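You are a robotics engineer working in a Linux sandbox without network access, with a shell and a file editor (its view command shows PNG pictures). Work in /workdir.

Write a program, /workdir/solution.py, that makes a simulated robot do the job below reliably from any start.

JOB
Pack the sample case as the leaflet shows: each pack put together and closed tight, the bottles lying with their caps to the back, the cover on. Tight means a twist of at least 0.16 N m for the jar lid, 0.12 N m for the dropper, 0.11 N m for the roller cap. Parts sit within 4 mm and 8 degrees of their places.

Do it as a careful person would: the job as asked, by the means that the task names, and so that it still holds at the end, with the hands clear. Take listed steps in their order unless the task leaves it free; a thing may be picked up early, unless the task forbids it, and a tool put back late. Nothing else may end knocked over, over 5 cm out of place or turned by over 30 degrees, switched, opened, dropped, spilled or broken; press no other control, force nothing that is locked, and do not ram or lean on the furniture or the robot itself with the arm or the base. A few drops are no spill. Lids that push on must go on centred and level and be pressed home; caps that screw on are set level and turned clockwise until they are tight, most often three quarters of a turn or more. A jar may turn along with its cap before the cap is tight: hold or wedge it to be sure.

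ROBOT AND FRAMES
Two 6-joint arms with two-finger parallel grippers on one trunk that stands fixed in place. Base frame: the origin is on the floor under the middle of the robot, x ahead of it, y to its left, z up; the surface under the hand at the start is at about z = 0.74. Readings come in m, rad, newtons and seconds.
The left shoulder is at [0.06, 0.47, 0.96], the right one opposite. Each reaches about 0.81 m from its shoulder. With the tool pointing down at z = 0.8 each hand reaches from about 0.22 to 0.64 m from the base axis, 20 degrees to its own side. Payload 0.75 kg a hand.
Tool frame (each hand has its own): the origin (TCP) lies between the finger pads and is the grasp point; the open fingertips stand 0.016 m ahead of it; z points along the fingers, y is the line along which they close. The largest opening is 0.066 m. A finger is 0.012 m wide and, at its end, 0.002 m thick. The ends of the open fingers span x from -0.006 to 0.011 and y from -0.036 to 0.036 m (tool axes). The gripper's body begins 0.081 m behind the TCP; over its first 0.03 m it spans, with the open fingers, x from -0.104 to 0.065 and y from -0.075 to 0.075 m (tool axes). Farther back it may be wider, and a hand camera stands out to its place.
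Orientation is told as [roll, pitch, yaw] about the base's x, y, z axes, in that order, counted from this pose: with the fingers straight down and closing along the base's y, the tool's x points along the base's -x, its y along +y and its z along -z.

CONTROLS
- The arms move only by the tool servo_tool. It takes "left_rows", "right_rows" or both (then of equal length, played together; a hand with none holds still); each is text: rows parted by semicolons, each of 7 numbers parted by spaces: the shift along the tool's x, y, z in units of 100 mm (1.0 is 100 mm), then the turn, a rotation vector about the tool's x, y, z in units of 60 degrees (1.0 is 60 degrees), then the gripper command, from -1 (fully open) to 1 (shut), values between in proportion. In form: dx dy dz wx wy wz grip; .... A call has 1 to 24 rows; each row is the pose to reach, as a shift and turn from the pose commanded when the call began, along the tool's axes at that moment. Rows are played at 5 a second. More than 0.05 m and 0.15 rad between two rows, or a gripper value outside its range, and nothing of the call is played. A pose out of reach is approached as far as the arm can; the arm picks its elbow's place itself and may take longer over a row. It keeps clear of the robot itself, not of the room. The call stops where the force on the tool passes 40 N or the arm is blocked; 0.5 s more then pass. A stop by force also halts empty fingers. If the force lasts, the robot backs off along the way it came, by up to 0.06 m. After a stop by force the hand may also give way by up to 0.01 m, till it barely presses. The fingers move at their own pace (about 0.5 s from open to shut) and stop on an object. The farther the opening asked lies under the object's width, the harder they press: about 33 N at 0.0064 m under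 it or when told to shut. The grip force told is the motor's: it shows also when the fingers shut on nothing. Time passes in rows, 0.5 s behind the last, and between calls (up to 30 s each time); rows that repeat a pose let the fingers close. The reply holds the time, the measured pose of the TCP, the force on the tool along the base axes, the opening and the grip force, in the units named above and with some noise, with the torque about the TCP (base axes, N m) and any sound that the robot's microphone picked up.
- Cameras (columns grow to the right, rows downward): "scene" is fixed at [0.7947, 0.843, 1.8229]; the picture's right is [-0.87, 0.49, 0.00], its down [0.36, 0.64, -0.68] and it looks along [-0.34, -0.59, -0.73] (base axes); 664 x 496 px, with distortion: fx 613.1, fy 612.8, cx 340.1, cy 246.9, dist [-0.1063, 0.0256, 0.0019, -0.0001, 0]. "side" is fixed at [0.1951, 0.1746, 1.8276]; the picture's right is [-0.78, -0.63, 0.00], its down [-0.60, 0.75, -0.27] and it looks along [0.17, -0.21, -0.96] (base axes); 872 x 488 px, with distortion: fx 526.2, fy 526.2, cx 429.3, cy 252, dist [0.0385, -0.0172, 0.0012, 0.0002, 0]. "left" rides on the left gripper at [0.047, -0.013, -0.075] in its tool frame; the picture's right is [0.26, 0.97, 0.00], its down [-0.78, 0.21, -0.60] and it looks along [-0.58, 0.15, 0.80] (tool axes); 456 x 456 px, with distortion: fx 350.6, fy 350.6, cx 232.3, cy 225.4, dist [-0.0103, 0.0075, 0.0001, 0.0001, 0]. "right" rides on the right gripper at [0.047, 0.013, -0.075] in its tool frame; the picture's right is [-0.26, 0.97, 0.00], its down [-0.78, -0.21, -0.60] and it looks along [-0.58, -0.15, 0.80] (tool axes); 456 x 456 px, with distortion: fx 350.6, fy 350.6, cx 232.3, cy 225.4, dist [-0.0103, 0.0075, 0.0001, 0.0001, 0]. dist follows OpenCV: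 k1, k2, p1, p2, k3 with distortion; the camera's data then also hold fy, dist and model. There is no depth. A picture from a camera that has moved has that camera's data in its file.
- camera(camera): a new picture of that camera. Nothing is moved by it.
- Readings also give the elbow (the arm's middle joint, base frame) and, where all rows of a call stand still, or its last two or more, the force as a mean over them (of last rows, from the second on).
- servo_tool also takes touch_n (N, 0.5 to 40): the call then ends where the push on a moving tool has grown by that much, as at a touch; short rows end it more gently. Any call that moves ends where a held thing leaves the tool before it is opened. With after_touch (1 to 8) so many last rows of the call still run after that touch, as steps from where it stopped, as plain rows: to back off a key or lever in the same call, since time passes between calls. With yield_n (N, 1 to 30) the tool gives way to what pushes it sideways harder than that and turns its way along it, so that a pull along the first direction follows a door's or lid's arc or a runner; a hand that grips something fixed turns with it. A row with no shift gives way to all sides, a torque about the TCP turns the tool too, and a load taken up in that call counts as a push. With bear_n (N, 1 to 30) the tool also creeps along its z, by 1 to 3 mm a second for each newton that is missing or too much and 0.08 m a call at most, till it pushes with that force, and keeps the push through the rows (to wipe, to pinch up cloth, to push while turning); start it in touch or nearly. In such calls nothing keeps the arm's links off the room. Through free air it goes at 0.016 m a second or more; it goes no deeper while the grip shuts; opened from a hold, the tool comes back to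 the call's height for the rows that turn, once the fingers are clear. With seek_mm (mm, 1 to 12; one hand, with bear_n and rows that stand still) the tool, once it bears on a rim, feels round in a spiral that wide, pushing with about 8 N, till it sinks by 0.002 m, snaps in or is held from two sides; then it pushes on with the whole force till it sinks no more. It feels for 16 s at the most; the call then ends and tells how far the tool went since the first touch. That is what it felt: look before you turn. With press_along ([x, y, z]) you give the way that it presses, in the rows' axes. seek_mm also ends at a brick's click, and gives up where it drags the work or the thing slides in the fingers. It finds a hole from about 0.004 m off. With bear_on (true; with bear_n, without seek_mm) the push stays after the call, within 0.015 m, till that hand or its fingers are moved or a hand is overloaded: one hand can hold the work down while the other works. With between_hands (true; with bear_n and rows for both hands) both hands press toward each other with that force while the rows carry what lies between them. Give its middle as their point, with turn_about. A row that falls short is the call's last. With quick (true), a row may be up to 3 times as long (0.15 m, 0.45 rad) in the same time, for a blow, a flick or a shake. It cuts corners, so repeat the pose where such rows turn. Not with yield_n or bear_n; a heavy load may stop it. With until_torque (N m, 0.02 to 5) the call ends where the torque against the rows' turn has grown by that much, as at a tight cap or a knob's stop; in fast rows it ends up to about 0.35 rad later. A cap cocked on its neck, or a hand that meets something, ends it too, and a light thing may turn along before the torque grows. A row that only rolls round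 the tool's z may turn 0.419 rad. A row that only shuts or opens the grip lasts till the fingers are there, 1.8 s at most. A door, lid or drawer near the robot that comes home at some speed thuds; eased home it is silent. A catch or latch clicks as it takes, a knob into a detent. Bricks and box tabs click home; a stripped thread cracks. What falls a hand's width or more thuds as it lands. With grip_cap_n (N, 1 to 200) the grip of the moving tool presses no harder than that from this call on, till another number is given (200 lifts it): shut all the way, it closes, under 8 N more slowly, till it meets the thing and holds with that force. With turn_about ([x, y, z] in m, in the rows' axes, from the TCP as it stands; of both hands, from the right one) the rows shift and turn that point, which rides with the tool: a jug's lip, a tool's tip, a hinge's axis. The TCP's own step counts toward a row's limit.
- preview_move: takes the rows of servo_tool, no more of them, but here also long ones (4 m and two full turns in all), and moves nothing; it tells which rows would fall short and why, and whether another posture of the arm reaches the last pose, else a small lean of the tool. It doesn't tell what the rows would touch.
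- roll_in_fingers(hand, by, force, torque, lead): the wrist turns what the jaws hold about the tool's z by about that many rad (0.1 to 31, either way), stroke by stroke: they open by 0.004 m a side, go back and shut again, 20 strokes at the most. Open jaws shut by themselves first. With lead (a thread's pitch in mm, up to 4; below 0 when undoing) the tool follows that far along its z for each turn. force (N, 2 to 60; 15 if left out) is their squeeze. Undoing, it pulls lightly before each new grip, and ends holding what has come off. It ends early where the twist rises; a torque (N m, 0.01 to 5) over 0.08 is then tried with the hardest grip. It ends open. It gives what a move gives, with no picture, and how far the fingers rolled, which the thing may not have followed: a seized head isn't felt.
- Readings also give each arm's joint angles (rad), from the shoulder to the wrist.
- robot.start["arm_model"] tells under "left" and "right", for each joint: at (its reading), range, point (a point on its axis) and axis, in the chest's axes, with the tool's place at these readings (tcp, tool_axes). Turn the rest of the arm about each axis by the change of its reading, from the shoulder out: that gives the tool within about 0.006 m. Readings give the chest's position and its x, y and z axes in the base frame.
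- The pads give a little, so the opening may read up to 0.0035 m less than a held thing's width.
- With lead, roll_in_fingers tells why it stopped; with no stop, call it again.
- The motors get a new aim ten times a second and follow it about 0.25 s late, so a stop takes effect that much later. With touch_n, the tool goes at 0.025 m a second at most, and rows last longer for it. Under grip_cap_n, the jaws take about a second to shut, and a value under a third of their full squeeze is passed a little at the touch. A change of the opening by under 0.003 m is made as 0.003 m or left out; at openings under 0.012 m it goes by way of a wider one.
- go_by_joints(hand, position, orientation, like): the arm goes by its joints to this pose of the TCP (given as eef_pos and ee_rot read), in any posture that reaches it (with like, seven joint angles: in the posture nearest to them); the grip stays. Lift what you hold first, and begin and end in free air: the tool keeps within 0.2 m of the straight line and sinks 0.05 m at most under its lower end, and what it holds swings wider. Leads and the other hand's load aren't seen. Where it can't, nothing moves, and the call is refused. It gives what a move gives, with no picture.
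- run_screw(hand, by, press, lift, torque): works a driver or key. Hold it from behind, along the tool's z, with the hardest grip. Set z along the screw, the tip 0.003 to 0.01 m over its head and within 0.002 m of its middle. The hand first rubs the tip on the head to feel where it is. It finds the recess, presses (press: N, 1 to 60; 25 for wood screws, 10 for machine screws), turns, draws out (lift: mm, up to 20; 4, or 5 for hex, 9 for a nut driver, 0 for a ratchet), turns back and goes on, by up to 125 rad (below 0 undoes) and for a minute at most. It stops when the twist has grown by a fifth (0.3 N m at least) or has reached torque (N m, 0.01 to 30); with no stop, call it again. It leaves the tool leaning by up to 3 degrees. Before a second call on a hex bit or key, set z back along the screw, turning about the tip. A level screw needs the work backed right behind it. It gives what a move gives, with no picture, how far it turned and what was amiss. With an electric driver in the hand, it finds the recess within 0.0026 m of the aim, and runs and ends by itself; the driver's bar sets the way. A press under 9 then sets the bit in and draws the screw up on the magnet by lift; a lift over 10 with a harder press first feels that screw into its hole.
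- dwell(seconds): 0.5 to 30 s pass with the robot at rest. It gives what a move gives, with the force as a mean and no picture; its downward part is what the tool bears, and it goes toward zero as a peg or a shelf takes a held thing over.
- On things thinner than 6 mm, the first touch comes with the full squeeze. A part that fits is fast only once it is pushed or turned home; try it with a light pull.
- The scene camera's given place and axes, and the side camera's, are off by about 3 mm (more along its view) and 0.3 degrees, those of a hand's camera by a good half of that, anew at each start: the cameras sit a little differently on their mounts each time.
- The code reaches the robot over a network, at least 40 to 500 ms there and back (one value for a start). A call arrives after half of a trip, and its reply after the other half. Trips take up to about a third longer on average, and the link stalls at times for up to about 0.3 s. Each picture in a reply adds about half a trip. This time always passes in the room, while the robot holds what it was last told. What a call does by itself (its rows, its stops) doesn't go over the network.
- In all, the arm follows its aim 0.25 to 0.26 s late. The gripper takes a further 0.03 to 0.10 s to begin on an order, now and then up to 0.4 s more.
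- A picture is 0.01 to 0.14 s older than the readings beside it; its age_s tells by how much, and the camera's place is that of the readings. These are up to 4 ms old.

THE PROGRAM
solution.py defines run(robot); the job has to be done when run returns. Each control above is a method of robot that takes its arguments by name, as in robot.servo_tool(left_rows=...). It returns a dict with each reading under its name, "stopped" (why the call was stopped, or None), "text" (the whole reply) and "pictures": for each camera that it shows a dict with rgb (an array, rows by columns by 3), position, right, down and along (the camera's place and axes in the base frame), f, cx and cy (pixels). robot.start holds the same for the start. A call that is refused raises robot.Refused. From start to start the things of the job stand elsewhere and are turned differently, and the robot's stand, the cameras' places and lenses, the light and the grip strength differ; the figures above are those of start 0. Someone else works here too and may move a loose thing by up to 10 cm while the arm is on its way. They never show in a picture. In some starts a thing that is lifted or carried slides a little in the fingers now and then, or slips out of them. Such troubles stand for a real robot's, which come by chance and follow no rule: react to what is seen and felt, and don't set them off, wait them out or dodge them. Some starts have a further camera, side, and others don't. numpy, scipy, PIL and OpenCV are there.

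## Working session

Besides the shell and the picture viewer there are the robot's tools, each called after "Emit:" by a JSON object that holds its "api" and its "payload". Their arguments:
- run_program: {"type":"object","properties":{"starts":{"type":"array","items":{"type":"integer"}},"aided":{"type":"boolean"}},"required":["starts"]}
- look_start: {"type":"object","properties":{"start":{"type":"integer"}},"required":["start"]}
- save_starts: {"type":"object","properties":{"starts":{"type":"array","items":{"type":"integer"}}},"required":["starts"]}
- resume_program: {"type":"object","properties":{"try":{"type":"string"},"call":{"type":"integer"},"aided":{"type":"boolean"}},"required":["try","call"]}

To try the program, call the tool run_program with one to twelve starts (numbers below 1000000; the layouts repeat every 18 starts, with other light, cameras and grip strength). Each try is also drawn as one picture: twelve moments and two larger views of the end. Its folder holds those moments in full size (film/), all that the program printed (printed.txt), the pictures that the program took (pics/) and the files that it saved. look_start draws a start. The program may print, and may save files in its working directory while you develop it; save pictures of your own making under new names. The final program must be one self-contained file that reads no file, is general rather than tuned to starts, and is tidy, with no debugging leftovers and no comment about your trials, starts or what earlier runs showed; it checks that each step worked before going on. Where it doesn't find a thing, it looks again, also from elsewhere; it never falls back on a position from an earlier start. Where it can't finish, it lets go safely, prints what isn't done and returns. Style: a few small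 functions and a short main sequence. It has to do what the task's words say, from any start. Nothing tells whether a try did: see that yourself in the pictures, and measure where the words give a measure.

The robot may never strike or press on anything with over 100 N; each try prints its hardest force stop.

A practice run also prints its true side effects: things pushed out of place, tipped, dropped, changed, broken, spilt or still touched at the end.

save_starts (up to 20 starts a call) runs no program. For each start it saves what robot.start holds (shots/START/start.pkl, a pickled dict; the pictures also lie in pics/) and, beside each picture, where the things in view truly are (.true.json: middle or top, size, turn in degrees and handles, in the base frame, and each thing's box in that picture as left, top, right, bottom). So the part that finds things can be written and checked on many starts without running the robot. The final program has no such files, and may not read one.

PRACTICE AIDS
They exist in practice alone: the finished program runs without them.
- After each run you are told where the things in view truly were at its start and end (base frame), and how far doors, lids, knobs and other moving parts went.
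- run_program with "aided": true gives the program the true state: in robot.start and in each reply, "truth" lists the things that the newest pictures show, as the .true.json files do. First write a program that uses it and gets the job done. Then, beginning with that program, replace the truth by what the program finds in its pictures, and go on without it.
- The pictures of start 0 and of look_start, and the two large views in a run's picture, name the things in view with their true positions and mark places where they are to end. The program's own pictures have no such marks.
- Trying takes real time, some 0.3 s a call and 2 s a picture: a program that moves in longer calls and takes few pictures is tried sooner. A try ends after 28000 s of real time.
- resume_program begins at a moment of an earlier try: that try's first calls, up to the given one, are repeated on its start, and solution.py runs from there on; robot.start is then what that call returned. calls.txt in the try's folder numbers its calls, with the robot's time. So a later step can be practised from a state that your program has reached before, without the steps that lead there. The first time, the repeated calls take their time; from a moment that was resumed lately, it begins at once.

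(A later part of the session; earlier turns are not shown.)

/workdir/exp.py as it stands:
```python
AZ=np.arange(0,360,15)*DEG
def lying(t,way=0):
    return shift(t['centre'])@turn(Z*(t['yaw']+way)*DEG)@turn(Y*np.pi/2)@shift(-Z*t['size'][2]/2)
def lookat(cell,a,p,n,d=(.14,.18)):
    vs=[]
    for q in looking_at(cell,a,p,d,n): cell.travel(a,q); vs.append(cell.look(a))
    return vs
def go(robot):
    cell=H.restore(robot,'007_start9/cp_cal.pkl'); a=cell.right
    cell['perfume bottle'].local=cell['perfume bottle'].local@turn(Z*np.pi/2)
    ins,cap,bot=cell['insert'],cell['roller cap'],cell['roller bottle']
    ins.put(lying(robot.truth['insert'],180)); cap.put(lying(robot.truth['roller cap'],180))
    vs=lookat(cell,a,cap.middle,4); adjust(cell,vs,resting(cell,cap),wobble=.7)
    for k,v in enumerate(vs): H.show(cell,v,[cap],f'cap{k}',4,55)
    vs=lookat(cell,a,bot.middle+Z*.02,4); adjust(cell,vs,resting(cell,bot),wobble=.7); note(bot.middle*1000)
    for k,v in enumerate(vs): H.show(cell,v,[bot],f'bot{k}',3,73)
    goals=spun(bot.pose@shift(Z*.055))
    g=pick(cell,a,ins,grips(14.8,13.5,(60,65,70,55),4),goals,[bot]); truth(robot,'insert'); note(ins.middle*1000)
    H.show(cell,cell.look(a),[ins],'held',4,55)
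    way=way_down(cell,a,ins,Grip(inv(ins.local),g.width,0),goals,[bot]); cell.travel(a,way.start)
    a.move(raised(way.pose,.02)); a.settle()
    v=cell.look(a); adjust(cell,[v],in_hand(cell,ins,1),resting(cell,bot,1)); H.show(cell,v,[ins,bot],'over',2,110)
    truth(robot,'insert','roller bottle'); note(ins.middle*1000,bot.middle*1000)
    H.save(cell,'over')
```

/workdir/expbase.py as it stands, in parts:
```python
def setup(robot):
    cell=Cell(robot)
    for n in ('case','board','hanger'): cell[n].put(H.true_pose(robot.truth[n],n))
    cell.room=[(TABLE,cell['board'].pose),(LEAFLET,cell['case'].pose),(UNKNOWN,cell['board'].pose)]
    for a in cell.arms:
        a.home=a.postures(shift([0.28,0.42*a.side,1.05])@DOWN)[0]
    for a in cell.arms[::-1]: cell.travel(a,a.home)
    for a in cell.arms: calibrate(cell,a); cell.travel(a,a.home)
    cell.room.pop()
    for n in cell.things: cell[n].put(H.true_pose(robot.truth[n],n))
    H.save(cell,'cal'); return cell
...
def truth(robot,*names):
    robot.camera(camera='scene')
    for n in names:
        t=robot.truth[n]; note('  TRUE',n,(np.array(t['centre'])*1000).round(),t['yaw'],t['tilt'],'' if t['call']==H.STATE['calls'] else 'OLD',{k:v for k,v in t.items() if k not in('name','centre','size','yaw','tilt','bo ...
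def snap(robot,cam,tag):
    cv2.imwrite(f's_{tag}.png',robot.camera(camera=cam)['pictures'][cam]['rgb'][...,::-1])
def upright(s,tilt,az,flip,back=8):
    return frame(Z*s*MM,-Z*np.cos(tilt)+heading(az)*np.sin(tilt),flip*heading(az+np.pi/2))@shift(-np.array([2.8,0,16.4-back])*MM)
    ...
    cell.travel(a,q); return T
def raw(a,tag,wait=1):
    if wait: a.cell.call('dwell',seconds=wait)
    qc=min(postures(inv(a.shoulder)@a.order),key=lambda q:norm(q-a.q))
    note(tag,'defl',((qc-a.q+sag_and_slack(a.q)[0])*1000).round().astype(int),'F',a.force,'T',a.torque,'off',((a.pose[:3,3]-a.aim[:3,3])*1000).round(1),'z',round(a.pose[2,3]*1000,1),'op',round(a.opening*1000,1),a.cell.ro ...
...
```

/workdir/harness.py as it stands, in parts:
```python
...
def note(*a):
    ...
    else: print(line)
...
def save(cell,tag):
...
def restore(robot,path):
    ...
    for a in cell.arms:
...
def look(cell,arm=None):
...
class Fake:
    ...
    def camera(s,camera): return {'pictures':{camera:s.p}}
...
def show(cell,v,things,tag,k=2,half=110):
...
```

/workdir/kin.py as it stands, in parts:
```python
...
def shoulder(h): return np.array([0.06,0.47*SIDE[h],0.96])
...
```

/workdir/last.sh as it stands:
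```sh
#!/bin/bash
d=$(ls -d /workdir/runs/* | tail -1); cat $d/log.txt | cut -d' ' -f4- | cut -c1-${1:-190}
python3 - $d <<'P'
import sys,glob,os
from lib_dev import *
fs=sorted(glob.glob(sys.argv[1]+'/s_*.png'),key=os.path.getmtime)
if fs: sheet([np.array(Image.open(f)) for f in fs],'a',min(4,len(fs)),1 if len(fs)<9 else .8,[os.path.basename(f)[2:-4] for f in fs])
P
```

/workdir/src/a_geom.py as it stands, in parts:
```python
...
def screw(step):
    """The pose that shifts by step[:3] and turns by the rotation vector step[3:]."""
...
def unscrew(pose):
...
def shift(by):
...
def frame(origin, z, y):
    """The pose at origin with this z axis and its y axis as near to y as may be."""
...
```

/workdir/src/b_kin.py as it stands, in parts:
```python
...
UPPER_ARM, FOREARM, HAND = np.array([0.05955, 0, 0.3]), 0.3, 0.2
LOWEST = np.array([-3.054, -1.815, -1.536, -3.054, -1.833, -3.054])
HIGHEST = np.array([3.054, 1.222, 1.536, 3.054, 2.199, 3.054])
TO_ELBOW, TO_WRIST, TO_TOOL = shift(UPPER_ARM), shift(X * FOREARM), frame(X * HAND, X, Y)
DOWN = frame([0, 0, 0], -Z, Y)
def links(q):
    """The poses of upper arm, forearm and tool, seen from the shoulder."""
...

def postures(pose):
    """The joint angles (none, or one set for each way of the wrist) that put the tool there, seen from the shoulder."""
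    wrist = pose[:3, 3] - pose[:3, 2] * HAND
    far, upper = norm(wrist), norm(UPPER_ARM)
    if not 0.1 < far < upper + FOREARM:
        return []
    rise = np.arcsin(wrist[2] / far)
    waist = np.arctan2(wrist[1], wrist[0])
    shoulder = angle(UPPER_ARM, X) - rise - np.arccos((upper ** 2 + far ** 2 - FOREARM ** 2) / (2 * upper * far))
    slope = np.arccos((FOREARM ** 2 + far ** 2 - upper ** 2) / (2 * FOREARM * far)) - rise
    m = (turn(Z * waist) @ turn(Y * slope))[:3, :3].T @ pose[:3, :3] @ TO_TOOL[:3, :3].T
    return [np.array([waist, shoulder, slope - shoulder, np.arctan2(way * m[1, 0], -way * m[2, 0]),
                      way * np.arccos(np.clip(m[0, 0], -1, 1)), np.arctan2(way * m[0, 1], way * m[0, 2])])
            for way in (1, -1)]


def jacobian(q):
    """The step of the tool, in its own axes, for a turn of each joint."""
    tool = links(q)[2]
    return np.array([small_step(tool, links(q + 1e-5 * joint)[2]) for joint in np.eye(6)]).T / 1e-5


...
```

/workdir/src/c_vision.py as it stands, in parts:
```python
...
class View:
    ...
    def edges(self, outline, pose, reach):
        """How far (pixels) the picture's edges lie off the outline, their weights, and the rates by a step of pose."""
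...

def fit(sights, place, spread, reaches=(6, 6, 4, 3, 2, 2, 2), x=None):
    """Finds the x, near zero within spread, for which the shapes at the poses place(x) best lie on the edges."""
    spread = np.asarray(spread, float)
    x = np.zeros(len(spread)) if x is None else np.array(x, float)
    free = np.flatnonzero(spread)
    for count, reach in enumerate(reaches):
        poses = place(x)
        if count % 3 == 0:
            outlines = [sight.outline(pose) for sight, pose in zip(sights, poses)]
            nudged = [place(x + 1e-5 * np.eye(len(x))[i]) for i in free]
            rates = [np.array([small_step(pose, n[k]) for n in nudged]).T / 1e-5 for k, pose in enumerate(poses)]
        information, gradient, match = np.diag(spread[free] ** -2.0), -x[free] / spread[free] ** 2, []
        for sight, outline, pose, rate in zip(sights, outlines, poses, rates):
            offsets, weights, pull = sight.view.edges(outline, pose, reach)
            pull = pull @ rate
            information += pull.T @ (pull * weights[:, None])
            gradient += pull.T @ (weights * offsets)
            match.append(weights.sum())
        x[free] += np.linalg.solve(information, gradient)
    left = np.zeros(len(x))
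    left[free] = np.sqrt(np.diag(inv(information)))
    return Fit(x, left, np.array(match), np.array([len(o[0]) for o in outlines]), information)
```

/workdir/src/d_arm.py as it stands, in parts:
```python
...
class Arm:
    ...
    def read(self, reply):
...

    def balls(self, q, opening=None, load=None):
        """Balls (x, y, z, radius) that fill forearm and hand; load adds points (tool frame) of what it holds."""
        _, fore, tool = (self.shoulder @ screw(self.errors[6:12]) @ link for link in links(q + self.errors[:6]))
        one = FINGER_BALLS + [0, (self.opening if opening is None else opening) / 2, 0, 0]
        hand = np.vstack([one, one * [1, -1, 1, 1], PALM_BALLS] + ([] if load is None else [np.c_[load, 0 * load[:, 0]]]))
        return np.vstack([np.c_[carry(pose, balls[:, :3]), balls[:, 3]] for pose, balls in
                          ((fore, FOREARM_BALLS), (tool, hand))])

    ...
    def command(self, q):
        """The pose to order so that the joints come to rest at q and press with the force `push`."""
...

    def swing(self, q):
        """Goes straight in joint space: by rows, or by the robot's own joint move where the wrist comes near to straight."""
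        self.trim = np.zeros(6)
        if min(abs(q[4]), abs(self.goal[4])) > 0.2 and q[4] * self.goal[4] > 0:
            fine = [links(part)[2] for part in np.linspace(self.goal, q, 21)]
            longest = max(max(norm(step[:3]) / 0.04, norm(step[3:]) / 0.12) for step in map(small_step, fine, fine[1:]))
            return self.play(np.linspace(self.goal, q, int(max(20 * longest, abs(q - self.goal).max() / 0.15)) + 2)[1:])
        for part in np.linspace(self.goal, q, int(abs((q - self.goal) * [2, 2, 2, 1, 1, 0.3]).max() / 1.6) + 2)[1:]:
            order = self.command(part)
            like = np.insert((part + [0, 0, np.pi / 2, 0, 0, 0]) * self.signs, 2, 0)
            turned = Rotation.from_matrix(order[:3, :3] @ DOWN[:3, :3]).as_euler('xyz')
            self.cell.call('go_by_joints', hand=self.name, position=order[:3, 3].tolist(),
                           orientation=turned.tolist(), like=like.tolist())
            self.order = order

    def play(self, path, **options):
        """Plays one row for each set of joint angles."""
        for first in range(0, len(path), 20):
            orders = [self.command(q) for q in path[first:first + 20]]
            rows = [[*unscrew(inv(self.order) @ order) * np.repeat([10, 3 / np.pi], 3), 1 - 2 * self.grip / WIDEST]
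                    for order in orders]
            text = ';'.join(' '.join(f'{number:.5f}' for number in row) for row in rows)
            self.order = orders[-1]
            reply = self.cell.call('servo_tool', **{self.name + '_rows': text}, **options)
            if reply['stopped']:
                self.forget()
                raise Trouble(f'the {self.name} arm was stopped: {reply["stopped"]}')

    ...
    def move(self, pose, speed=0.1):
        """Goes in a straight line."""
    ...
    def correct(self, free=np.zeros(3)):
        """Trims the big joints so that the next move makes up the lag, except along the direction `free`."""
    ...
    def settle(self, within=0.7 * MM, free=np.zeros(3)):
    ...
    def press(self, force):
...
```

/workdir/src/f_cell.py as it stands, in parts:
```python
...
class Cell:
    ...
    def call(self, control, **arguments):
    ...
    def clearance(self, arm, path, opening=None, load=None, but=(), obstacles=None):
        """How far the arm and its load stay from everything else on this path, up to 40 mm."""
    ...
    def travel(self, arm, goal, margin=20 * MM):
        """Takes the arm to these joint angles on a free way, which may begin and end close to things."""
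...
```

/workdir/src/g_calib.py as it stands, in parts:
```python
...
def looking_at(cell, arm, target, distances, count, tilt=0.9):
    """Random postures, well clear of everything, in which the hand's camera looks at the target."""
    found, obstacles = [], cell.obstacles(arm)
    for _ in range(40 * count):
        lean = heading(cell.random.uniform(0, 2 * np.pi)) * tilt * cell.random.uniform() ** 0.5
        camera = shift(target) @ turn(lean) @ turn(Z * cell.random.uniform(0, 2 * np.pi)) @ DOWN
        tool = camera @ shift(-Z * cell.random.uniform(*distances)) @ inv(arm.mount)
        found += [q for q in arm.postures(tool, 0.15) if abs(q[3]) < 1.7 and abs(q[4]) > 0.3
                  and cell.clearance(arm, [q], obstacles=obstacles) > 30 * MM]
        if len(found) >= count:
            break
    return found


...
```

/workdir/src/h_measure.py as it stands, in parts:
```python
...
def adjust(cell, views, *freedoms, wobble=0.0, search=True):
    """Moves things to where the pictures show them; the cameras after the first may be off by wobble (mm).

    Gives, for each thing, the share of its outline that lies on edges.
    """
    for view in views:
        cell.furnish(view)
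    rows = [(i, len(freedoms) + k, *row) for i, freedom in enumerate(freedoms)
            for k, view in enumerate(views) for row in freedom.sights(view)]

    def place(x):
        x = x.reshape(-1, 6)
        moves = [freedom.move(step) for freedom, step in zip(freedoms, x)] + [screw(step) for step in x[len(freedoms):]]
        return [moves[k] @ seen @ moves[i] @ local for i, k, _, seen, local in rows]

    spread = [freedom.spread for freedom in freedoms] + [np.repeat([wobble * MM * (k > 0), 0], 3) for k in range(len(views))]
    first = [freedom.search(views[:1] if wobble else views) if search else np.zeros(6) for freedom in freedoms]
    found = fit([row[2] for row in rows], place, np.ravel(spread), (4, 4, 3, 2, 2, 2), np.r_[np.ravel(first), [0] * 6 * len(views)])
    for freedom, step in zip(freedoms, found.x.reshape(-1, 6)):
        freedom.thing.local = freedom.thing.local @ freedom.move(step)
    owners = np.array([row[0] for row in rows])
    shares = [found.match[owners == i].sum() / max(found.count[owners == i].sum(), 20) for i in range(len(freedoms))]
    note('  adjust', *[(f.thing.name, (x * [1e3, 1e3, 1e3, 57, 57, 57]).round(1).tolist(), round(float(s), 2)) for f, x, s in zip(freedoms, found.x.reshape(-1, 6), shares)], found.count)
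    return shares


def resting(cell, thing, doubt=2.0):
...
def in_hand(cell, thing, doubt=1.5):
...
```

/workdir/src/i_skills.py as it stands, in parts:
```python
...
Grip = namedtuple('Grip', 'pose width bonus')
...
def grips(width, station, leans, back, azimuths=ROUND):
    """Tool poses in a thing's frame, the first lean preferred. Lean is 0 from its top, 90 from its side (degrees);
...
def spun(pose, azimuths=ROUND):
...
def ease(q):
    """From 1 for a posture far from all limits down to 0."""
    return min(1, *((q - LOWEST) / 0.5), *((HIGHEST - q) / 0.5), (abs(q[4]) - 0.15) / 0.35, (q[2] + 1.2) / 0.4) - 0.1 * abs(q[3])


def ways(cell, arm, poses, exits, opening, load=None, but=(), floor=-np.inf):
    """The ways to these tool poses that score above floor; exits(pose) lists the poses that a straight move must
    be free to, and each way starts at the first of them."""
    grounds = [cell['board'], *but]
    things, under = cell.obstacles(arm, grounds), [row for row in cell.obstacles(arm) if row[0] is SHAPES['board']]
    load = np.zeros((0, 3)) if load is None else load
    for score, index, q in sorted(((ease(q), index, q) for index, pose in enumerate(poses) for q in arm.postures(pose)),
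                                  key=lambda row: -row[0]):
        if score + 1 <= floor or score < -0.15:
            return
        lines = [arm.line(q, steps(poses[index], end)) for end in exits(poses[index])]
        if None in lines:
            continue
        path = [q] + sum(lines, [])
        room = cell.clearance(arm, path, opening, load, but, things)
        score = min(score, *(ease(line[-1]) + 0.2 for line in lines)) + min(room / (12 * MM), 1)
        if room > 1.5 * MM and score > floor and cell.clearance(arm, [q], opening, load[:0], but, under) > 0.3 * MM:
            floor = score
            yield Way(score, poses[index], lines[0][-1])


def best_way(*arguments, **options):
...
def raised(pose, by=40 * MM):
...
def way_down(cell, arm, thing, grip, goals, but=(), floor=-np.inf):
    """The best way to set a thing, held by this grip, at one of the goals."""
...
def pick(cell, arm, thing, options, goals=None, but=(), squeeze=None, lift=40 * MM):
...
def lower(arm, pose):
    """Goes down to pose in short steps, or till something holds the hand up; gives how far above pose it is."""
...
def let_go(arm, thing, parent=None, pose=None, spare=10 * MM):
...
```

View /workdir/view/a.png

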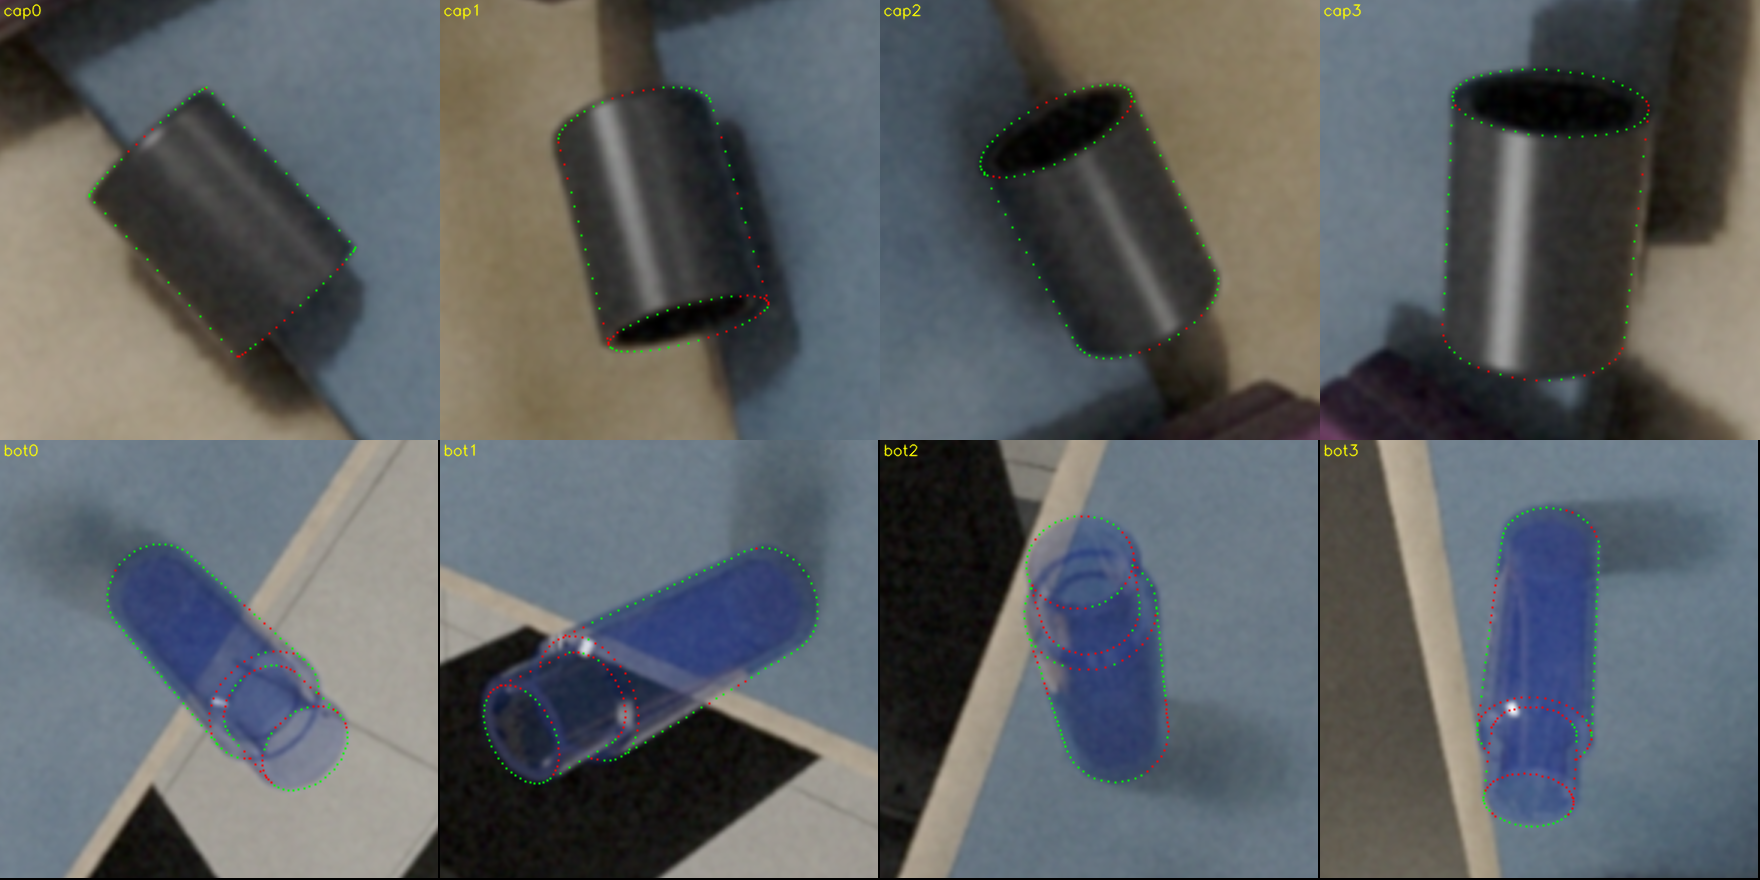

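```bash
cd /workdir && python3 - <<'P'
s=open('expbase.py').read()
a=s.index('def upright('); b=s.index('def raw(')
s=s[:a]+s[b:]
s=s.replace("cv2.imwrite(f's_{tag}.png',robot.camera(camera=cam)['pictures'][cam]['rgb'][...,::-1])","cv2.imwrite(f's_{tag}.png',(255*(robot.camera(camera=cam)['pictures'][cam]['rgb'][...,::-1]/255)**.75).astype(np.uint8))")
e=open('exp.py').read(); a=e.index('def lying'); b=e.index('def go(')
s+=e[a:b]
open('expbase.py','w').write(s)
e=e[b:].replace("    vs=lookat(cell,a,cap.middle,4); adjust(cell,vs,resting(cell,cap),wobble=.7)\n    for k,v in enumerate(vs): H.show(cell,v,[cap],f'cap{k}',4,55)\n","").replace("    for k,v in enumerate(vs): H.show(cell,v,[bot],f'bot{k}',3,73)\n","")
open('exp.py','w').write(e)
P
```

```text
(no output)
```

Emit:
{"api": "resume_program", "payload": {"try": "007_start9", "call": 67, "aided": true}}

```text
start 9: the program ran to its end; ended at 134 s after 30 calls; force stops 0; side effects: case ball is still touched; picture: runs/017_start9/film.png
truly, at the start (base frame, m): cream jar middle [0.297, 0.413, 0.766], turned -32.0 degrees; inner cup middle [0.513, 0.192, 0.764], turned 48.0 degrees; jar liner middle [0.289, 0.138, 0.754], turned -60.0 degrees; dropper bottle middle [0.392, -0.149, 0.788], turned 37.0 degrees; roller bottle middle [0.264, -0.253, 0.781], turned 116.0 degrees; perfume bottle middle [0.311, -0.074, 0.791], turned 41.0 degrees; powder compact middle [0.287, -0.409, 0.759], turned -12.0 degrees; case cover middle [0.455, 0.382, 0.787], turned 88.0 degrees; jar lid middle [0.297, 0.037, 0.758], turned 128.0 degrees; dropper middle [0.487, -0.18, 0.809], turned -90.0 degrees; roller insert middle [0.516, -0.368, 0.757], turned 38.0 degrees; roller cap middle [0.344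, -0.417, 0.76], turned 4.0 degrees; perfume cap middle [0.453, -0.401, 0.763], turned 29.0 degrees; dropper hanger middle [0.487, -0.18, 0.782], turned -90.0 degrees; kitting board middle [0.402, 0.02, 0.745], turned -90.0 degrees; sample case middle [0.447, 0.02, 0.763], turned -90.0 degrees
truly, at the end (base frame, m): cream jar middle [0.297, 0.413, 0.766], turned -32.0 degrees; inner cup middle [0.513, 0.192, 0.764], turned 48.0 degrees; jar liner middle [0.289, 0.138, 0.754], turned -60.0 degrees; dropper bottle middle [0.392, -0.149, 0.788], turned 37.0 degrees; roller bottle middle [0.264, -0.253, 0.781], turned 116.0 degrees; perfume bottle middle [0.311, -0.074, 0.791], turned 41.0 degrees; powder compact middle [0.287, -0.409, 0.759], turned -12.0 degrees; case cover middle [0.455, 0.382, 0.787], turned 88.0 degrees; jar lid middle [0.297, 0.037, 0.758], turned 128.0 degrees; dropper middle [0.487, -0.18, 0.809], turned -90.0 degrees; roller insert middle [0.516, -0.368, 0.796], turned 66.0 degrees; roller cap middle [0.344, -0.417, 0.76], turned 4.0 degrees; perfume cap middle [0.453, -0.401, 0.763], turned 29.0 degrees; dropper hanger middle [0.487, -0.18, 0.782], turned -90.0 degrees; sample case middle [0.447, 0.02, 0.763], turned -90.0 degrees; kitting board middle [0.402, 0.02, 0.745], turned -90.0 degrees
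```

```bash
cd /workdir && ./last.sh 230
```

```text
  adjust ('roller bottle', [0.4, -1.0, 1.6, -0.1, -0.9, 0.8], 0.45) [191, 189, 189, 189]
[264.38, -253.99, 782.56]
pick insert 1.382 [0.12, 0.4, 0.41, 0.37, 0.48, 2.28]
  adjust ('insert', [0.8, -1.0, 0.6, -0.0, 0.1, 0.9], 0.41) [169]
  lag [-0.14, -0.44, 0.2]
  closed on insert 13.9
  adjust ('insert', [2.6, -0.4, -2.5, -0.0, 1.3, 0.0], 0.49) [175]
  TRUE insert [516.0, -368.0, 796.0] 55.0 90  
[516.92, -369.42, 798.46]
  REFUSED go_by_joints it found no way there; nothing moved {'hand': 'right', 'position': [0.519, -0.363, 0.84], 'orientation': [0.736, -0.568, -0.584], 'like': [0.125, 0.396, 0.0, 2.218, -0.706, -0.396, 1.273]} [([0.141, 0.445, 0
CRASH Trouble go_by_joints was refused: it found no way there; nothing moved | call:22 < swing:99 < travel:96 < go:10 < run:5
```

```bash
cd /workdir && python3 - <<'P'
p='/workdir/src/b_kin.py'; s=open(p).read()
s=s.replace("LOWEST = np.array([-3.054, -1.815, -1.536, -3.054, -1.833, -3.054])","LOWEST = np.array([-1.0, -1.815, -1.2, -3.054, 0.15, -3.054])").replace("LOWEST = np.array([-1.0,","LOWEST = np.array([-1.9,").replace("HIGHEST = np.array([3.054,","HIGHEST = np.array([1.9,")
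s=s.replace('''def postures(pose):
    """The joint angles (none, or one set for each way of the wrist) that put the tool there, seen from the shoulder."""''','''def posture(pose):
    """The joint angles, wrist bent forward, that put the tool there, seen from the shoulder; None if it is too far."""''').replace('''upper + FOREARM:
        return []''','''upper + FOREARM:
        return None''')
a=s.index("    return [np.array([waist"); b=s.index("def jacobian")
s=s[:a]+'''    return np.array([waist, shoulder, slope - shoulder, np.arctan2(m[1, 0], -m[2, 0]),
                     np.arccos(np.clip(m[0, 0], -1, 1)), np.arctan2(m[0, 1], m[0, 2])])


'''+s[b:]
open(p,'w').write(s)

p='/workdir/src/d_arm.py'; s=open(p).read()
a=s.index("    def postures("); b=s.index("    def balls(")
s=s[:a]+'''    def posture(self, pose, margin=0.06):
        q = posture(inv(self.shoulder @ screw(self.errors[6:12])) @ pose)
        q = None if q is None else q - self.errors[:6]
        return q if q is not None and (q > LOWEST + margin).all() and (q < HIGHEST - margin).all() else None

    def line(self, q, poses):
        """The joint angles along these poses, going on from q; None where the arm cannot follow them."""
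        path = [q]
        for pose in poses:
            path.append(self.posture(pose, 0.01))
            if path[-1] is None or abs(path[-1] - path[-2]).max() > 0.45:
                return None
        return path[1:]

'''+s[b:]
a=s.index("    def swing(self, q):"); b=s.index("    def play(")
s=s[:a]+'''    def swing(self, q):
        """Goes straight in joint space."""
        self.trim = np.zeros(6)
        fine = [links(part)[2] for part in np.linspace(self.goal, q, 21)]
        longest = max(max(norm(step[:3]) / 0.035, norm(step[3:]) / 0.11) for step in map(small_step, fine, fine[1:]))
        self.play(np.linspace(self.goal, q, int(max(20 * longest, abs(q - self.goal).max() / 0.15)) + 2)[1:])

    def anchor(self):
        """Orders the present pose outright, so that the rows that follow count from a known one."""
        order = self.command(self.goal)
        like = np.insert((self.goal + [0, 0, np.pi / 2, 0, 0, 0]) * self.signs, 2, 0)
        turned = Rotation.from_matrix(order[:3, :3] @ DOWN[:3, :3]).as_euler('xyz')
        self.cell.call('go_by_joints', hand=self.name, position=order[:3, 3].tolist(), orientation=turned.tolist(),
                       like=like.tolist())
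        self.order = order

'''+s[b:]
open(p,'w').write(s)

p='/workdir/src/g_calib.py'; s=open(p).read()
s=s.replace('''        found += [q for q in arm.postures(tool, 0.15) if abs(q[3]) < 1.7 and abs(q[4]) > 0.3
                  and cell.clearance(arm, [q], obstacles=obstacles) > 30 * MM]
        if len(found) >= count:''','''        q = arm.posture(tool, 0.15)
        if q is not None and cell.clearance(arm, [q], obstacles=obstacles) > 30 * MM:
            found.append(q)
        if len(found) == count:''')
open(p,'w').write(s)

p='/workdir/src/i_skills.py'; s=open(p).read()
s=s.replace("return min(1, *((q - LOWEST) / 0.5), *((HIGHEST - q) / 0.5), (abs(q[4]) - 0.15) / 0.35, (q[2] + 1.2) / 0.4) - 0.1 * abs(q[3])","return min(1, *((q - LOWEST) / 0.4), *((HIGHEST - q) / 0.4)) - 0.05 * abs(q[3])")
s=s.replace('''    for score, index, q in sorted(((ease(q), index, q) for index, pose in enumerate(poses) for q in arm.postures(pose)),
                                  key=lambda row: -row[0]):''','''    found = [(ease(q), index, q) for index, q in enumerate(map(arm.posture, poses)) if q is not None]
    for score, index, q in sorted(found, reverse=True):''').replace(" or score < -0.15:",":")
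open(p,'w').write(s)

p='/workdir/src/c_vision.py'; s=open(p).read()
s=s.replace("def fit(sights, place, spread, reaches=(6, 6, 4, 3, 2, 2, 2), x=None):","def fit(sights, place, spread, reaches=(6, 6, 4, 3, 2, 2, 2), x=None, worth=np.inf):")
s=s.replace('''lie on the edges."""
    spread''','''lie on the edges.

    Neighbouring edge points err alike, so all of a sight's points count for `worth` separate ones at the most.
    """
    spread''')
s=s.replace('''            pull = pull @ rate
''','''            match.append(weights.sum())
            pull, weights = pull @ rate, weights / (1 + weights.sum() / worth)
''').replace('''            gradient += pull.T @ (weights * offsets)
            match.append(weights.sum())
''','''            gradient += pull.T @ (weights * offsets)
''')
open(p,'w').write(s)
p='/workdir/src/h_measure.py'; s=open(p).read()
s=s.replace("[0] * 6 * len(views)])\n","[0] * 6 * len(views)], 8)\n")
open(p,'w').write(s)
s=open('expbase.py').read()
s=s.replace("a.postures(shift([0.28,0.42*a.side,1.05])@DOWN)[0]","a.posture(shift([0.28,0.42*a.side,1.05])@DOWN); a.anchor()").replace("qc=min(postures(inv(a.shoulder)@a.order),key=lambda q:norm(q-a.q))","qc=posture(inv(a.shoulder)@a.order)")
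open('expbase.py','w').write(s)
P
```

```text
(no output)
```

Emit:
{"api": "resume_program", "payload": {"try": "007_start9", "call": 67, "aided": true}}

```text
start 9: the program ran to its end; ended at 156 s after 42 calls; force stops 0; side effects: case ball is still touched; picture: runs/018_start9/film.png
truly, at the start (base frame, m): cream jar middle [0.297, 0.413, 0.766], turned -32.0 degrees; inner cup middle [0.513, 0.192, 0.764], turned 48.0 degrees; jar liner middle [0.289, 0.138, 0.754], turned -60.0 degrees; dropper bottle middle [0.392, -0.149, 0.788], turned 37.0 degrees; roller bottle middle [0.264, -0.253, 0.781], turned 116.0 degrees; perfume bottle middle [0.311, -0.074, 0.791], turned 41.0 degrees; powder compact middle [0.287, -0.409, 0.759], turned -12.0 degrees; case cover middle [0.455, 0.382, 0.787], turned 88.0 degrees; jar lid middle [0.297, 0.037, 0.758], turned 128.0 degrees; dropper middle [0.487, -0.18, 0.809], turned -90.0 degrees; roller insert middle [0.516, -0.368, 0.757], turned 38.0 degrees; roller cap middle [0.344, -0.417, 0.76], turned 4.0 degrees; perfume cap middle [0.453, -0.401, 0.763], turned 29.0 degrees; dropper hanger middle [0.487, -0.18, 0.782], turned -90.0 degrees; kitting board middle [0.402, 0.02, 0.745], turned -90.0 degrees; sample case middle [0.447, 0.02, 0.763], turned -90.0 degrees
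truly, at the end (base frame, m): cream jar middle [0.297, 0.413, 0.766], turned -32.0 degrees; inner cup middle [0.513, 0.192, 0.764], turned 48.0 degrees; jar liner middle [0.289, 0.138, 0.754], turned -60.0 degrees; dropper bottle middle [0.392, -0.149, 0.788], turned 37.0 degrees; roller bottle middle [0.264, -0.253, 0.781], turned 116.0 degrees; perfume bottle middle [0.311, -0.074, 0.791], turned 41.0 degrees; powder compact middle [0.287, -0.409, 0.759], turned -12.0 degrees; case cover middle [0.455, 0.382, 0.787], turned 88.0 degrees; jar lid middle [0.297, 0.037, 0.758], turned 128.0 degrees; dropper middle [0.487, -0.18, 0.809], turned -90.0 degrees; roller insert middle [0.265, -0.253, 0.836], turned -18.0 degrees; roller cap middle [0.344, -0.417, 0.76], turned 4.0 degrees; perfume cap middle [0.453, -0.401, 0.763], turned 29.0 degrees; dropper hanger middle [0.487, -0.18, 0.782], turned -90.0 degrees; kitting board middle [0.402, 0.02, 0.745], turned -90.0 degrees; sample case middle [0.447, 0.02, 0.763], turned -90.0 degrees
```

```bash
cd /workdir && ./last.sh 230
```

```text
  adjust ('roller bottle', [-0.0, -1.1, 1.1, 0.1, -0.5, 0.1], 0.43) [189, 188, 191, 191]
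[263.99, -254.14, 782.07]
pick insert 1.318 [0.12, 0.4, 0.41, 0.37, 0.48, 2.28]
  adjust ('insert', [0.9, -0.6, 0.1, -0.0, 0.0, 0.2], 0.41) [169]
  lag [-0.79, -0.0, 0.27]
  closed on insert 13.9
  adjust ('insert', [0.7, -0.1, -0.1, -0.0, 0.8, 0.0], 0.41) [171]
  TRUE insert [516.0, -368.0, 796.0] 88.0 90  
[517.08, -368.88, 795.21]
  adjust ('insert', [-0.5, 0.0, -0.0, -0.0, -0.5, 0.0], 0.6) ('roller bottle', [0.2, -0.2, 0.5, 0.2, -0.0, 0.1], 0.34) [170, 124]
  TRUE insert [265.0, -253.0, 836.0] -18.0 1  
  TRUE roller bottle [264.0, -253.0, 781.0] 116.0 0  
[265.2, -254.27, 836.55] [264.19, -254.32, 782.54]
CHECKPOINT over 109
```

View /workdir/view/a.png

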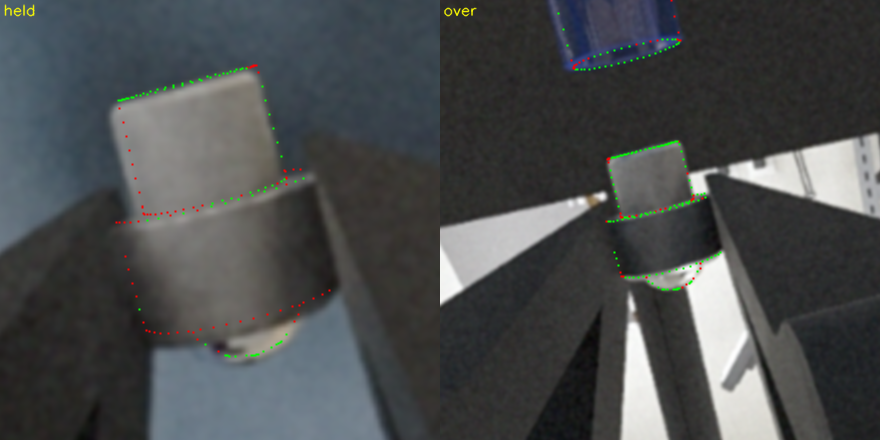

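```bash
cd /workdir && cat > exp.py <<'P'
def seat_pose(a,thing,seat):
    goal=frame(seat[:3,3],seat[:3,2],thing.pose[:3,1]); return goal@inv(thing.local)
def go(robot):
    cell=H.restore(robot,'018_start9/cp_over.pkl'); a=cell.right
    ins,cap,bot=cell['insert'],cell['roller cap'],cell['roller bottle']
    g=globals(); 
    for dy in (0,1,-1,2,-2,3,0):
        T=seat_pose(a,ins,bot.pose@shift(Z*.055)); T=shift(T[:3,1]*dy*MM)@T
        a.move(raised(T,.014)); a.settle(); a.move(raised(T,.011),.03)
        note('dy',dy,'left over',lower(a,raised(T,0.002))*1000+2); raw(a,'  ',.5); truth(robot,'insert','roller bottle')
        a.move(raised(T,.02),.05); v=cell.look(a); adjust(cell,[v],in_hand(cell,ins,1),resting(cell,bot,1.5))
P
```

```text
(no output)
```

Emit:
{"api": "resume_program", "payload": {"try": "018_start9", "call": 109, "aided": true}}

```text
start 9: the program ran to its end; ended at 226 s after 85 calls; force stops 0; side effects: case ball is still touched; picture: runs/019_start9/film.png
truly, at the start (base frame, m): cream jar middle [0.297, 0.413, 0.766], turned -32.0 degrees; inner cup middle [0.513, 0.192, 0.764], turned 48.0 degrees; jar liner middle [0.289, 0.138, 0.754], turned -60.0 degrees; dropper bottle middle [0.392, -0.149, 0.788], turned 37.0 degrees; roller bottle middle [0.264, -0.253, 0.781], turned 116.0 degrees; perfume bottle middle [0.311, -0.074, 0.791], turned 41.0 degrees; powder compact middle [0.287, -0.409, 0.759], turned -12.0 degrees; case cover middle [0.455, 0.382, 0.787], turned 88.0 degrees; jar lid middle [0.297, 0.037, 0.758], turned 128.0 degrees; dropper middle [0.487, -0.18, 0.809], turned -90.0 degrees; roller insert middle [0.516, -0.368, 0.757], turned 38.0 degrees; roller cap middle [0.344, -0.417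, 0.76], turned 4.0 degrees; perfume cap middle [0.453, -0.401, 0.763], turned 29.0 degrees; dropper hanger middle [0.487, -0.18, 0.782], turned -90.0 degrees; kitting board middle [0.402, 0.02, 0.745], turned -90.0 degrees; sample case middle [0.447, 0.02, 0.763], turned -90.0 degrees
truly, at the end (base frame, m): cream jar middle [0.297, 0.413, 0.766], turned -32.0 degrees; inner cup middle [0.513, 0.192, 0.764], turned 48.0 degrees; jar liner middle [0.289, 0.138, 0.754], turned -60.0 degrees; dropper bottle middle [0.392, -0.149, 0.788], turned 37.0 degrees; roller bottle middle [0.264, -0.253, 0.781], turned 116.0 degrees; perfume bottle middle [0.311, -0.074, 0.791], turned 41.0 degrees; powder compact middle [0.287, -0.409, 0.759], turned -12.0 degrees; case cover middle [0.455, 0.382, 0.787], turned 88.0 degrees; jar lid middle [0.297, 0.037, 0.758], turned 128.0 degrees; dropper middle [0.487, -0.18, 0.809], turned -90.0 degrees; roller insert middle [0.264, -0.254, 0.835], turned -18.0 degrees; roller cap middle [0.344, -0.417, 0.76], turned 4.0 degrees; perfume cap middle [0.453, -0.401, 0.763], turned 29.0 degrees; dropper hanger middle [0.487, -0.18, 0.782], turned -90.0 degrees; kitting board middle [0.402, 0.02, 0.745], turned -90.0 degrees; sample case middle [0.447, 0.02, 0.763], turned -90.0 degrees
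```

```bash
cd /workdir && ./last.sh 170
```

```text
    lower [0.43, 0.71, 0.33] 5.668
    lower [-0.11, 0.02, 0.08] 2.917
    lower [-0.39, -0.1, -0.63] 0.632
dy 0 left over 2.632
   defl [3, 21, -4, 1, -2, -6] F [-6.1, -2.3, 7.7] T [0.02, 0.08, 0.06] off [0.6, 0.3, 0.6] z 827.1 op 13.9 21.0
  TRUE insert [265.0, -253.0, 818.0] -18.0 1  
  TRUE roller bottle [264.0, -253.0, 782.0] 116.0 0  
  adjust ('insert', [-0.2, -0.0, -0.3, -0.0, -0.2, 0.0], 0.57) ('roller bottle', [-0.5, 0.1, -0.1, 0.1, -0.0, -0.2], 0.33) [170, 125]
    lower [-0.29, 0.87, -0.19] 6.191
    lower [-0.54, -1.21, -2.94] 5.938
dy 1 left over 7.938
   defl [1, 19, -3, 1, 0, -5] F [-2.7, -2.0, 3.2] T [0.05, 0.26, 0.06] off [0.1, 1.4, -0.3] z 828.8 op 13.9 21.3
  TRUE insert [263.0, -253.0, 820.0] -17.0 1  
  TRUE roller bottle [264.0, -253.0, 782.0] 116.0 0  
  adjust ('insert', [0.2, -0.0, -0.1, -0.0, -0.1, 0.0], 0.52) ('roller bottle', [0.3, 0.2, -0.1, 0.1, -0.0, 0.1], 0.34) [173, 125]
    lower [0.29, 0.01, -0.52] 6.52
    lower [-0.34, -0.02, -0.33] 3.333
    lower [-0.54, -0.01, -1.35] 1.349
dy -1 left over 3.349
   defl [-2, 24, -6, 0, 0, -1] F [-4.5, -3.0, 6.7] T [0.01, 0.03, -0.05] off [0.6, -0.1, 1.3] z 827.5 op 13.9 21.4
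  TRUE insert [265.0, -252.0, 818.0] -17.0 1  
  TRUE roller bottle [264.0, -253.0, 782.0] 116.0 0  
  adjust ('insert', [-0.1, 0.1, -0.0, -0.0, -0.2, 0.0], 0.58) ('roller bottle', [0.3, -0.2, 0.1, 0.1, -0.0, 0.2], 0.36) [168, 125]
    lower [-0.66, -0.23, -0.14] 6.139
    lower [-1.02, 0.02, -2.71] 5.708
dy 2 left over 7.708
   defl [-1, 22, 1, 0, -5, -3] F [-5.6, -1.6, 9.5] T [-0.07, -0.21, 0.02] off [0.9, -0.1, 2.6] z 831.8 op 13.9 20.8
  TRUE insert [264.0, -255.0, 823.0] -17.0 1  
  TRUE roller bottle [264.0, -253.0, 781.0] 116.0 1  
  adjust ('insert', [-0.1, 0.1, -0.0, -0.0, -0.6, 0.0], 0.51) ('roller bottle', [0.1, 0.3, 0.1, 0.1, -0.1, 0.1], 0.36) [147, 127]
    lower [-0.47, -0.86, -0.56] 6.557
    lower [0.23, -0.67, -2.58] 5.575
dy -2 left over 7.575
   defl [-3, 28, 2, 1, 0, -2] F [1.2, 0.6, 7.9] T [0.01, 0.07, 0.03] off [-0.3, 0.7, 2.6] z 832.0 op 13.9 21.1
  TRUE insert [265.0, -250.0, 823.0] -17.0 2  
  TRUE roller bottle [264.0, -252.0, 781.0] 116.0 0  
  adjust ('insert', [-0.2, 0.1, 0.0, -0.0, -0.0, 0.0], 0.55) ('roller bottle', [0.2, -0.3, -0.0, 0.1, -0.0, 0.1], 0.36) [144, 125]
    lower [-0.22, -0.61, -2.16] 8.164
    lower [0.31, -0.29, -3.01] 6.012
dy 3 left over 8.012
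   defl [-2, 20, 4, -1, -4, -3] F [0.7, -0.8, 6.2] T [0.01, 0.2, -0.02] off [-0.5, 0.7, 2.9] z 832.1 op 13.9 20.9
  TRUE insert [263.0, -256.0, 823.0] -17.0 2  
  TRUE roller bottle [264.0, -252.0, 781.0] 116.0 0  
  adjust ('insert', [0.3, -0.1, -0.1, 0.0, -0.8, -0.0], 0.51) ('roller bottle', [0.5, 0.2, 0.1, 0.1, -0.0, 0.1], 0.38) [149, 125]
    lower [-0.64, 0.07, -1.21] 7.211
    lower [-0.98, 0.0, -2.28] 5.278
    lower [-0.42, 0.32, -1.25] 1.248
dy 0 left over 3.248
   defl [3, 21, -3, 1, 1, -2] F [-3.2, -0.4, 4.4] T [-0.02, 0.2, 0.09] off [0.4, -0.2, 1.2] z 827.9 op 13.9 21.7
  TRUE insert [265.0, -253.0, 818.0] -18.0 3  
  TRUE roller bottle [265.0, -253.0, 782.0] 116.0 1  
  adjust ('insert', [-0.0, -0.1, -0.2, 0.0, -0.0, -0.1], 0.52) ('roller bottle', [0.7, -0.2, 0.0, 0.1, -0.0, -0.0], 0.39) [148, 124]
```

```bash
cd /workdir && cat >> src/i_skills.py <<'P'


def tool_for(thing, goal):
    """The tool pose that brings a held thing to goal, left as it is turned about its axis."""
    return frame(goal[:3, 3], goal[:3, 2], thing.pose[:3, 1]) @ inv(thing.local)
P
cat > exp.py <<'P'
def go(robot):
    cell=H.restore(robot,'018_start9/cp_over.pkl'); a=cell.right
    ins,cap,bot=cell['insert'],cell['roller cap'],cell['roller bottle']
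    T=tool_for(ins,bot.pose@shift(Z*.058))
    a.move(raised(T,.011)); a.settle(); a.move(raised(T,.008),.03)
    note('left over',lower(a,T)*1000); let_go(a,ins,bot); truth(robot,'insert','roller bottle')
    top=bot.pose@shift(Z*.074)
    way=best_way(cell,a,[top@g.pose for g in grips(10,0,(0,),0)],lambda p:[raised(p)],.01,but=[bot,ins])
    a.grip=.0105; cell.travel(a,way.start); a.move(raised(way.pose,.012)); a.settle(); v=cell.look(a); P=bot.pose; adjust(cell,[v],resting(cell,bot,1)); H.show(cell,v,[bot,ins],'top')
    T=bot.pose@inv(P)@way.pose; a.move(raised(T,.008)); a.settle(); note('left over',lower(a,raised(T,-.002))*1000); snap(robot,'right','on')
    a.move(shift(-a.lag*Z)@a.aim)
    for f in (4,8,12,16,20,24,28,32):
        a.correct(Z); a.press(-Z*f); raw(a,f'f{f}',0)
        if f in (16,32): truth(robot,'insert','roller bottle')
    a.press(0*Z); a.move(raised(T,.03)); truth(robot,'insert','roller bottle'); ins.put(bot.pose@shift(Z*.055),bot)
    H.save(cell,'ins')
    goals=spun(bot.pose@shift(Z*.05))
    g=pick(cell,a,cap,grips(20,17,(60,65,70,55),6),goals,[bot,ins]); truth(robot,'roller cap'); note(cap.middle*1000)
    H.show(cell,cell.look(a),[cap],'held',3,73)
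    way=way_down(cell,a,cap,Grip(inv(cap.local),g.width,0),goals,[bot,ins]); cell.travel(a,way.start)
    a.move(raised(way.pose,.032)); a.settle()
    v=cell.look(a); adjust(cell,[v],in_hand(cell,cap,1),resting(cell,bot,1.5)); H.show(cell,v,[cap,bot,ins],'over',2,110)
    truth(robot,'roller cap','roller bottle'); note(cap.middle*1000,bot.middle*1000)
    H.save(cell,'capover')
    T=tool_for(cap,bot.pose@shift(Z*.050)); a.move(raised(T,.028)); a.settle(); note('left over',lower(a,T)*1000); truth(robot,'roller cap','roller bottle')
    let_go(a,cap,bot);  truth(robot,'roller cap','roller bottle');  H.save(cell,'capon')
P
```

```text
(no output)
```

Emit:
{"api": "resume_program", "payload": {"try": "018_start9", "call": 109, "aided": true}}

```text
start 9: the program ran to its end; ended at 197 s after 40 calls; force stops 0; side effects: none; picture: runs/020_start9/film.png
truly, at the start (base frame, m): cream jar middle [0.297, 0.413, 0.766], turned -32.0 degrees; inner cup middle [0.513, 0.192, 0.764], turned 48.0 degrees; jar liner middle [0.289, 0.138, 0.754], turned -60.0 degrees; dropper bottle middle [0.392, -0.149, 0.788], turned 37.0 degrees; roller bottle middle [0.264, -0.253, 0.781], turned 116.0 degrees; perfume bottle middle [0.311, -0.074, 0.791], turned 41.0 degrees; powder compact middle [0.287, -0.409, 0.759], turned -12.0 degrees; case cover middle [0.455, 0.382, 0.787], turned 88.0 degrees; jar lid middle [0.297, 0.037, 0.758], turned 128.0 degrees; dropper middle [0.487, -0.18, 0.809], turned -90.0 degrees; roller insert middle [0.516, -0.368, 0.757], turned 38.0 degrees; roller cap middle [0.344, -0.417, 0.76], turned 4.0 degrees; perfume cap middle [0.453, -0.401, 0.763], turned 29.0 degrees; dropper hanger middle [0.487, -0.18,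 0.782], turned -90.0 degrees; kitting board middle [0.402, 0.02, 0.745], turned -90.0 degrees; sample case middle [0.447, 0.02, 0.763], turned -90.0 degrees
truly, at the end (base frame, m): cream jar middle [0.297, 0.413, 0.766], turned -32.0 degrees; inner cup middle [0.513, 0.192, 0.764], turned 48.0 degrees; jar liner middle [0.289, 0.138, 0.754], turned -60.0 degrees; dropper bottle middle [0.392, -0.149, 0.788], turned 37.0 degrees; roller bottle middle [0.264, -0.253, 0.781], turned 117.0 degrees; perfume bottle middle [0.311, -0.074, 0.791], turned 41.0 degrees; powder compact middle [0.287, -0.409, 0.759], turned -12.0 degrees; case cover middle [0.455, 0.382, 0.787], turned 88.0 degrees; jar lid middle [0.297, 0.037, 0.758], turned 128.0 degrees; dropper middle [0.487, -0.18, 0.809], turned -90.0 degrees; roller insert middle [0.264, -0.253, 0.815], turned -15.0 degrees; roller cap middle [0.344, -0.417, 0.76], turned 4.0 degrees; perfume cap middle [0.453, -0.401, 0.763], turned 29.0 degrees; dropper hanger middle [0.487, -0.18, 0.782], turned -90.0 degrees; kitting board middle [0.402, 0.02, 0.745], turned -90.0 degrees; sample case middle [0.447, 0.02, 0.763], turned -90.0 degrees
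```

```bash
cd /workdir && ./last.sh 170
```

```text
    lower [0.92, 0.72, -0.13] 5.464
    lower [-0.32, 0.19, 0.08] 2.591
    lower [-0.8, 0.0, -0.27] 0.273
left over 0.273
  TRUE insert [264.0, -253.0, 816.0] -17.0 0  
  TRUE roller bottle [264.0, -253.0, 781.0] 116.0 0  
  adjust ('roller bottle', [0.0, 0.9, -0.4, -0.4, -0.6, -0.0], 0.44) [158, 93]
    lower [-0.7, -0.86, -0.78] 8.277
    lower [0.7, 0.76, 0.25] 4.755
    lower [1.42, 1.52, 0.4] 2.103
    lower [0.04, -0.63, -0.25] 0.249
left over 0.249
f4 defl [-3, -9, 6, -1, -1, -2] F [4.6, 6.3, -1.0] T [-0.02, 0.04, -0.06] off [-0.1, 0.0, -0.3] z 839.0 op 10.9 0.0
f8 defl [-3, -2, 6, -2, -1, 0] F [1.3, 2.7, -0.5] T [0.25, -0.14, -0.04] off [-0.2, -0.3, -0.3] z 839.0 op 10.9 0.1
f12 defl [-2, 8, 4, -1, 0, 0] F [0.5, 1.4, 4.5] T [-0.21, 0.21, 0.0] off [0.0, -0.2, -0.4] z 838.9 op 10.9 0.1
f16 defl [-1, 16, 3, -2, 1, 0] F [0.1, -0.5, 5.1] T [0.01, 0.01, 0.06] off [-0.1, -0.2, -0.5] z 838.8 op 10.9 0.0
  TRUE insert [264.0, -254.0, 816.0] -15.0 1  
  TRUE roller bottle [264.0, -253.0, 781.0] 116.0 1  
f20 defl [-2, 24, 2, 4, 1, -7] F [-2.3, -3.8, 12.6] T [-0.08, 0.14, -0.03] off [0.1, -0.5, -0.9] z 838.4 op 10.9 0.0
f24 defl [0, 34, 2, 4, 1, -7] F [-2.9, -2.9, 16.5] T [-0.18, 0.17, 0.02] off [0.1, -0.3, -1.0] z 838.3 op 10.9 0.0
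  said servo_tool ['heard: snap'] 
f28 defl [2, 36, 6, 0, 1, 0] F [-4.0, -5.0, 18.0] T [0.09, -0.03, 0.04] off [-0.0, 0.5, -2.0] z 837.3 op 11.0 0.1
f32 defl [-1, 35, 12, 0, 1, 2] F [-0.9, 0.5, 23.8] T [-0.29, 0.26, 0.0] off [-0.0, 0.5, -2.1] z 837.2 op 11.0 0.0
  TRUE insert [264.0, -253.0, 815.0] -15.0 1  
  TRUE roller bottle [264.0, -253.0, 781.0] 117.0 0  
  TRUE insert [264.0, -253.0, 815.0] -15.0 0  
  TRUE roller bottle [264.0, -253.0, 781.0] 117.0 0  
CHECKPOINT ins 149
CRASH Trouble found no way to take the roller cap | pick:113 < go:18 < run:5
```

```bash
cd /workdir && cp exp.py exp_cap.py && cat > exp.py <<'P'
def go(robot):
    cell=H.restore(robot,'020_start9/cp_ins.pkl'); a=cell.right
    a.move(raised(a.aim,.04)); note(a.goal)
    def send(qs):
        orders=[a.shoulder@links(q)[2] for q in qs]
        rows=[[*unscrew(inv(a.order)@o)*np.repeat([10,3/np.pi],3),0] for o in orders]; a.order=orders[-1]
        cell.call('servo_tool',right_rows=';'.join(' '.join(f'{n:.5f}' for n in r) for r in rows))
    base=posture(inv(a.shoulder)@a.order)
    for js,st in (((0,2,3),np.array([1,0,1.5,1.5,0,0])),((1,4),np.array([0,2.5,0,0,1.5,0]))):
        send([base-12e-3*st]); q0=a.q.copy(); R=[]
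        for k in list(range(-11,9))+list(range(7,-13,-1)):
            send([base+k*1e-3*st]); R.append((a.q-q0)*1000)
        R=np.array(R)
        for j in js: note('j',j,'step',st[j],R[:,j].round(1))
        send([base])
P
```

```text
(no output)
```

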